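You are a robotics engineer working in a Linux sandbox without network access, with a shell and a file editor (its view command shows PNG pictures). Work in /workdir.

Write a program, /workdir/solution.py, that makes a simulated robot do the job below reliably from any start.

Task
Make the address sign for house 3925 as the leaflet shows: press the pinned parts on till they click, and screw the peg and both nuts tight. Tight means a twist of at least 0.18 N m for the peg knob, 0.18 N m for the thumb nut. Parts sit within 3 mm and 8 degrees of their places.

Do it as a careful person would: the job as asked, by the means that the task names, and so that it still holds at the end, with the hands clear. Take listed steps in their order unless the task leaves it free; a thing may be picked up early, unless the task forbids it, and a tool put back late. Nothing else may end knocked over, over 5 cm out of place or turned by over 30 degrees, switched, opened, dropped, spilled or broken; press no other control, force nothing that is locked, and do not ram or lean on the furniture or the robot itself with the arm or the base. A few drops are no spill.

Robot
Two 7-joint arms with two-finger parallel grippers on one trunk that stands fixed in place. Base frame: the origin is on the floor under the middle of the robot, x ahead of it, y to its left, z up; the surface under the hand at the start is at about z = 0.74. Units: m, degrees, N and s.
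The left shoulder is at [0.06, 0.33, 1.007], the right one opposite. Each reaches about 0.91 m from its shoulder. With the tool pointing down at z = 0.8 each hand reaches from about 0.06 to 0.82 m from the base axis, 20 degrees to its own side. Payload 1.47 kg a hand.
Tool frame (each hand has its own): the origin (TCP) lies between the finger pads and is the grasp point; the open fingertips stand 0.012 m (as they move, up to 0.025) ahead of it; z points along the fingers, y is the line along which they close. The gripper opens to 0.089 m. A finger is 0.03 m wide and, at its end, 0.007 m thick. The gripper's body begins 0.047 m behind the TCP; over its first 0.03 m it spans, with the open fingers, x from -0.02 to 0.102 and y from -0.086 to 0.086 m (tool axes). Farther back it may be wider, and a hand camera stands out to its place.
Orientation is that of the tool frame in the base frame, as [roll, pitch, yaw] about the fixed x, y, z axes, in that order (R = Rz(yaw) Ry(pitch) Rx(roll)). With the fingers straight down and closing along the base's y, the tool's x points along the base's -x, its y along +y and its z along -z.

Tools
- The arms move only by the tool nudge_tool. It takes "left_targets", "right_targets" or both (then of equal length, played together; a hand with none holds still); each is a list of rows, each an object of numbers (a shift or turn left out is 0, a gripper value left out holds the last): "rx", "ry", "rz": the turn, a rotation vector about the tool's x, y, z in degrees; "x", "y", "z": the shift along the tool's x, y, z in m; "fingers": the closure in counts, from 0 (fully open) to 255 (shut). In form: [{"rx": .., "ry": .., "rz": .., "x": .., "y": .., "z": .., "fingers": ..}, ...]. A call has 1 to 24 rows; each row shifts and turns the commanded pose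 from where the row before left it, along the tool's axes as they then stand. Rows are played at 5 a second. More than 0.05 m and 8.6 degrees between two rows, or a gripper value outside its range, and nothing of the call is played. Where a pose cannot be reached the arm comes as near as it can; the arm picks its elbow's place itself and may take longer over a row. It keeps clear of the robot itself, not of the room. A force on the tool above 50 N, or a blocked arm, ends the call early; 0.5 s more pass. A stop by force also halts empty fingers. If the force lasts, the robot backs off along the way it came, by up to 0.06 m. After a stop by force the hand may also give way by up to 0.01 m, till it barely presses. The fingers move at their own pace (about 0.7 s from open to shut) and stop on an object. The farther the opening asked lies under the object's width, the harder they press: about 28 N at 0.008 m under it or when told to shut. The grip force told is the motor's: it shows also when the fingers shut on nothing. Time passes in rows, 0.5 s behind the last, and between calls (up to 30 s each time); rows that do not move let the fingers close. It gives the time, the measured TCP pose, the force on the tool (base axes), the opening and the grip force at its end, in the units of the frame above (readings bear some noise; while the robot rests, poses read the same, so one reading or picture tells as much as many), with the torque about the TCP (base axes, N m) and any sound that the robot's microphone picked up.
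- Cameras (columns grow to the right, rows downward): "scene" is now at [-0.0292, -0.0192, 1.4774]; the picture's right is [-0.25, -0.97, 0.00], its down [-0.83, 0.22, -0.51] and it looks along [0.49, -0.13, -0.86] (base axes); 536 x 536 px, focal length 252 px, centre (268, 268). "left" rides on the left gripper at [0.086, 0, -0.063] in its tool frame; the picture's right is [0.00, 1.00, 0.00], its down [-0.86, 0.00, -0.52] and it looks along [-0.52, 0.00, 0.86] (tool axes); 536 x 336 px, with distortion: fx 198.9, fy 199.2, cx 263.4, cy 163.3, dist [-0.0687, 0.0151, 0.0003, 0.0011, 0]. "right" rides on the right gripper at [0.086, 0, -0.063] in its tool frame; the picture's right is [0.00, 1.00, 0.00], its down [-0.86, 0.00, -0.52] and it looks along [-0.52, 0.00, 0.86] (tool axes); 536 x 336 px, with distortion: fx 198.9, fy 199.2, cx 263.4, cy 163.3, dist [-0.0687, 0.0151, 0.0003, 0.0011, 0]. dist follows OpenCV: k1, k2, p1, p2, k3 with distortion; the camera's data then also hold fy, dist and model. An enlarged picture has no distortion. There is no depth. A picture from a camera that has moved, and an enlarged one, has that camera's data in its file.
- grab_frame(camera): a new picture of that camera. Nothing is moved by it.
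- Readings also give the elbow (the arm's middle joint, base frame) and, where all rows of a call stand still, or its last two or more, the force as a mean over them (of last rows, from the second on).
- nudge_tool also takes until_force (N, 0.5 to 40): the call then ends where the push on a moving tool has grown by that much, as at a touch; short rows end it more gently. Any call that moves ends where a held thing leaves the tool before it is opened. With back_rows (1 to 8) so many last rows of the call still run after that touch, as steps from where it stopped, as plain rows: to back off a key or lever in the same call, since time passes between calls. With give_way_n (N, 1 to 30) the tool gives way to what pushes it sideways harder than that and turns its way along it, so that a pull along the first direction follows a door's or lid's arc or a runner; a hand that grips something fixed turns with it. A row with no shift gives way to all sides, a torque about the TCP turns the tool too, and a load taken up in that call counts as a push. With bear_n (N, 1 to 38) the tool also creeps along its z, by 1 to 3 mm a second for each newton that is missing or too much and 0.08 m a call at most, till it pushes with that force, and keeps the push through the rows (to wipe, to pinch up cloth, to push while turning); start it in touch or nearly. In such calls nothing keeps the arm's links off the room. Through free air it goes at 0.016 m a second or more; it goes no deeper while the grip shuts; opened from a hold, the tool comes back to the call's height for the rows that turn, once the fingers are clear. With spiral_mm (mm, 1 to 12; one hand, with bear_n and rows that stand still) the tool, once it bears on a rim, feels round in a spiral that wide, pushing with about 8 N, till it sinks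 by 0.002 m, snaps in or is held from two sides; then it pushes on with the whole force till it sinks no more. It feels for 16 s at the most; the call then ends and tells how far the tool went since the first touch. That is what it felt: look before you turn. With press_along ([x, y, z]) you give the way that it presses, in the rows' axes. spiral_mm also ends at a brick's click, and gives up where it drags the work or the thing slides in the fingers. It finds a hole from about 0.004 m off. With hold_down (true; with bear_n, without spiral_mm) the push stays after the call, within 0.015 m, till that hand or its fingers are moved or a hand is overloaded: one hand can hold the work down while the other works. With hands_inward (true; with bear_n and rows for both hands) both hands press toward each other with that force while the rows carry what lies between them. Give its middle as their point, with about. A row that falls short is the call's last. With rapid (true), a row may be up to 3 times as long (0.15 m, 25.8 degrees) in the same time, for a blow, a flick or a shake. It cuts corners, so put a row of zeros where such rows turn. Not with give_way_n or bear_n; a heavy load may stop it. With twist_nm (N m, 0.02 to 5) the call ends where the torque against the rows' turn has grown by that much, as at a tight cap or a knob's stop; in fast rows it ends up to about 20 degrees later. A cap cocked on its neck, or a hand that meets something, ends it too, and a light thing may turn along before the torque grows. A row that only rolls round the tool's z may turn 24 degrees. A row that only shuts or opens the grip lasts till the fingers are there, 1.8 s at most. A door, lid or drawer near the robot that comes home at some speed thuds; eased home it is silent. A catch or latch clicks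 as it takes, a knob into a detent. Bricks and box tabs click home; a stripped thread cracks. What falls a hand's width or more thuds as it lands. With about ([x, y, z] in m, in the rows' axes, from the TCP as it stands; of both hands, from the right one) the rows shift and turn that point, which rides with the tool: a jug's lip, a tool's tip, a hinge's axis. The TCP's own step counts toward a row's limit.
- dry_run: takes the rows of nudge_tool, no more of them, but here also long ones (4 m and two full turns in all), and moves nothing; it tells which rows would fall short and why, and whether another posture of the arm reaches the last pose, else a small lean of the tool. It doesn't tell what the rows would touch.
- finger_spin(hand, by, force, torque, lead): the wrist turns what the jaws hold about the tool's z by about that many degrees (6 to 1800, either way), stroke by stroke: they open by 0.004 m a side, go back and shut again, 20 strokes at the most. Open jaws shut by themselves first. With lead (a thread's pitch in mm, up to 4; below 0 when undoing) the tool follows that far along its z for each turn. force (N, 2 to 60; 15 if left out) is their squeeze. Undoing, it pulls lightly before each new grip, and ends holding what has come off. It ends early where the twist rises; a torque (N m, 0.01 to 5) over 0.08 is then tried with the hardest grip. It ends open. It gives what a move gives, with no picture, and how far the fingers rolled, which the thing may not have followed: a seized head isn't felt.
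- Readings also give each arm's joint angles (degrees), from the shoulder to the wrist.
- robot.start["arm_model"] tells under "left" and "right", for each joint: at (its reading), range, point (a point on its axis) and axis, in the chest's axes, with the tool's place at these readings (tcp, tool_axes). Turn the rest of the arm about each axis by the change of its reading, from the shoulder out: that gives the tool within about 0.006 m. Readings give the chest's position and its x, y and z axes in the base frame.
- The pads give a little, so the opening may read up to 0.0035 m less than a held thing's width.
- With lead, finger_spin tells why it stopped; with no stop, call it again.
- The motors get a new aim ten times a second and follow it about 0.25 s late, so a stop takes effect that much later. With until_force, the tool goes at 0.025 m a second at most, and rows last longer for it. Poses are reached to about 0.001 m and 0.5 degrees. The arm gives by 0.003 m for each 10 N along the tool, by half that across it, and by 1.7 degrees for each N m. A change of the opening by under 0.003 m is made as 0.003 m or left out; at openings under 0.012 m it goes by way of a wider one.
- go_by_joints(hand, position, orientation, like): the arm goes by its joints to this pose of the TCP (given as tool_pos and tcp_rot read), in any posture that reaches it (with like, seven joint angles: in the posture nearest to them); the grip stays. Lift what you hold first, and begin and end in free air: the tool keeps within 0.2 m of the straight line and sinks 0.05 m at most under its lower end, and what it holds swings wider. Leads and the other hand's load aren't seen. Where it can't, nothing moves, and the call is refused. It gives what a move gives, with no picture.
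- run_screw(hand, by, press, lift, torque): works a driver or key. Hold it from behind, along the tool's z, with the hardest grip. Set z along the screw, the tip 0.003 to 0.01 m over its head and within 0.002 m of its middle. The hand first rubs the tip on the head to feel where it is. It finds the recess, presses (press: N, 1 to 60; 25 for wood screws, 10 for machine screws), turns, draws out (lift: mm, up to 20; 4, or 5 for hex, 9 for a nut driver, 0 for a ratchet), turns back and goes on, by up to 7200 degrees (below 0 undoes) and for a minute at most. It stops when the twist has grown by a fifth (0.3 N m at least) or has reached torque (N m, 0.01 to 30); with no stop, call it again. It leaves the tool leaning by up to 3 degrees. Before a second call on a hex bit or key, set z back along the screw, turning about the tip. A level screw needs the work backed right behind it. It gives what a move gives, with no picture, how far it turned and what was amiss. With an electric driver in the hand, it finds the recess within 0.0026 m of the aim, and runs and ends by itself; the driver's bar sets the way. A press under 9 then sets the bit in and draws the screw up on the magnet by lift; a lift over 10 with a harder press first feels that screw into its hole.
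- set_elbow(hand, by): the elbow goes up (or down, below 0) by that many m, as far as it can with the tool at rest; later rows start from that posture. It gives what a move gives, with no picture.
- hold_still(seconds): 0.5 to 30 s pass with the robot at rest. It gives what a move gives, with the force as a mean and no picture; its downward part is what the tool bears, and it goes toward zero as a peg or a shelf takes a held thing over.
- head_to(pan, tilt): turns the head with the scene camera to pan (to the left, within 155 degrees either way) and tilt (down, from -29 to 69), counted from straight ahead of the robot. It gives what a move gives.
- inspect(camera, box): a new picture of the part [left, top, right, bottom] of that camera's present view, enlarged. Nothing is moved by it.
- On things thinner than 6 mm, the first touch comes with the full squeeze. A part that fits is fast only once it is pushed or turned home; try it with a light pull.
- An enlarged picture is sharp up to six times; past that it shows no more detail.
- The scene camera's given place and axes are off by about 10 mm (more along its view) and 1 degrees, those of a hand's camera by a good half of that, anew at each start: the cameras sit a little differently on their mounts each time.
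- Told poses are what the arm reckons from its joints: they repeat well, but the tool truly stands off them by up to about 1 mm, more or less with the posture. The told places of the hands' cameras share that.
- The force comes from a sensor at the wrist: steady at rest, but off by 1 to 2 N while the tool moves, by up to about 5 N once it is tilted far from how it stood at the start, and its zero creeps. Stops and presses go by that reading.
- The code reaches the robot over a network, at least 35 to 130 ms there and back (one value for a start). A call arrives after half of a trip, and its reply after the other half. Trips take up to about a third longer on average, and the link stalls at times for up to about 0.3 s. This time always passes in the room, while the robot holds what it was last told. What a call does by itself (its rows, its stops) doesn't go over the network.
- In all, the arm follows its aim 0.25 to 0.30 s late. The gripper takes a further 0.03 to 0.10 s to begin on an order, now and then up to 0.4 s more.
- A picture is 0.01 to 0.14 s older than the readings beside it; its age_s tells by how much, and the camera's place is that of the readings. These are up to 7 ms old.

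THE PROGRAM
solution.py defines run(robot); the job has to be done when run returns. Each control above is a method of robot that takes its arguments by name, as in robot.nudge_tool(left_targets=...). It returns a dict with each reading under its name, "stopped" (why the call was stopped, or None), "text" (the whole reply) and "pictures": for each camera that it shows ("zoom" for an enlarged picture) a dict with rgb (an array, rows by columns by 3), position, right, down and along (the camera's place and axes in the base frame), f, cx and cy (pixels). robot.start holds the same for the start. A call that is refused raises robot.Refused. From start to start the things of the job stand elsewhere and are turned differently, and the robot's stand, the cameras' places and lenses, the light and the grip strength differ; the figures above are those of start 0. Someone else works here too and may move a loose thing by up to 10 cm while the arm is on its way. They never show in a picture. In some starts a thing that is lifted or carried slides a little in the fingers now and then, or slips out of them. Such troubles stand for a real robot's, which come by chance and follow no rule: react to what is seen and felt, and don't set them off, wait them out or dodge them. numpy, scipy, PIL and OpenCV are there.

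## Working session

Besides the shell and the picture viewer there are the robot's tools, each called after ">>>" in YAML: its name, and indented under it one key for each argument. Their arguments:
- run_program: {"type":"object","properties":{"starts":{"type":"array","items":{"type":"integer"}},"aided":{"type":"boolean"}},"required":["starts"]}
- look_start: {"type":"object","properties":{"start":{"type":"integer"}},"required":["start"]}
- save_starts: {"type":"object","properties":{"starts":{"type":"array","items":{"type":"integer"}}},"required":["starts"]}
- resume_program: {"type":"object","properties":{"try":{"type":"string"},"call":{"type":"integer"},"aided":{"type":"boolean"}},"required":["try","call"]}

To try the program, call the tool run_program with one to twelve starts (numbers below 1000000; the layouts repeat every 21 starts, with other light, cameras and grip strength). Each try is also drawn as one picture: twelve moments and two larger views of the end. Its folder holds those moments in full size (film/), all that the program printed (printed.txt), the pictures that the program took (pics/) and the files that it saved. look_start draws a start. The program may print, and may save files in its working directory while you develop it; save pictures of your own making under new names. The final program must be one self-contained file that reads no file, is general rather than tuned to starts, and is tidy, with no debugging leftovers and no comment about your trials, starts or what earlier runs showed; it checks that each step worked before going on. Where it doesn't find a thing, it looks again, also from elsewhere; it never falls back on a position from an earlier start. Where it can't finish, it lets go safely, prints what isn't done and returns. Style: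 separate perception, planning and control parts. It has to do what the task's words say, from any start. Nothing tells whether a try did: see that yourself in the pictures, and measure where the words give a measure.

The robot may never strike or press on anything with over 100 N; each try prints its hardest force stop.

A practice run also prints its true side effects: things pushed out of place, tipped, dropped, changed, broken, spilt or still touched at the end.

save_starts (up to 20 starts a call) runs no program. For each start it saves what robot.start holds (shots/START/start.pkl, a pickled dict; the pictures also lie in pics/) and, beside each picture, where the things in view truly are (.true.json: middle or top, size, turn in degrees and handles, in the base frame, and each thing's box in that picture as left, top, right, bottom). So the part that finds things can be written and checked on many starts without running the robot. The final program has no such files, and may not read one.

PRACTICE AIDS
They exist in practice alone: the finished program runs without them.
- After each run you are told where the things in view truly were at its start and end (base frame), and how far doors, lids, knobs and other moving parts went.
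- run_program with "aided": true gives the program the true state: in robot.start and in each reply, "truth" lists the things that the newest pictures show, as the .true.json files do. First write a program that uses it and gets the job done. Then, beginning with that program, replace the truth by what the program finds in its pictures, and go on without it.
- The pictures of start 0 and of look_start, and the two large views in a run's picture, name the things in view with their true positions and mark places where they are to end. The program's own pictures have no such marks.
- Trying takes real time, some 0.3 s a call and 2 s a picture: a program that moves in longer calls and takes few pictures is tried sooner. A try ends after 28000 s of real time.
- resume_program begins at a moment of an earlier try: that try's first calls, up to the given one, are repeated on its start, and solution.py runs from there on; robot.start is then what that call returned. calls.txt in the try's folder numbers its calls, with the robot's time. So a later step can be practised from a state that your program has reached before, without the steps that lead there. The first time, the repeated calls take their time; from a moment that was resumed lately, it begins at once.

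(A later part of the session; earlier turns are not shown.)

View /workdir/dev/m.png

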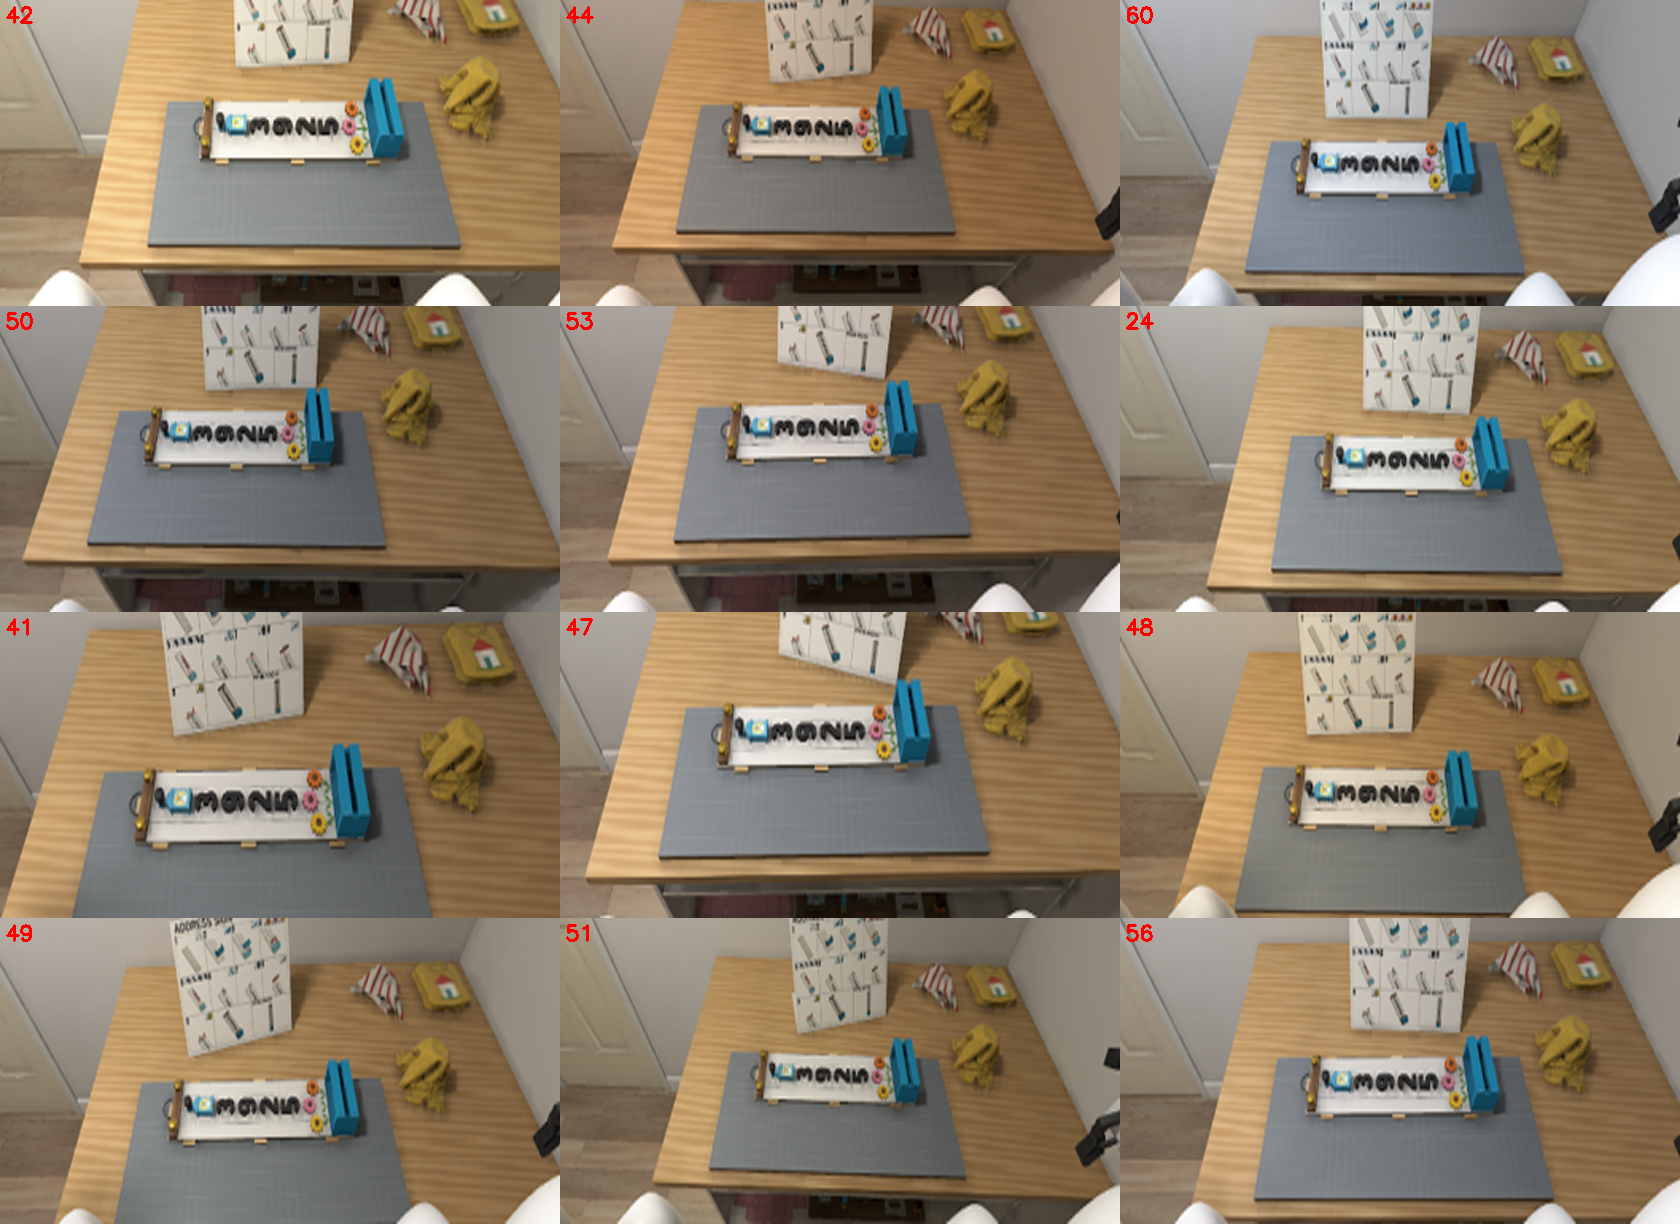

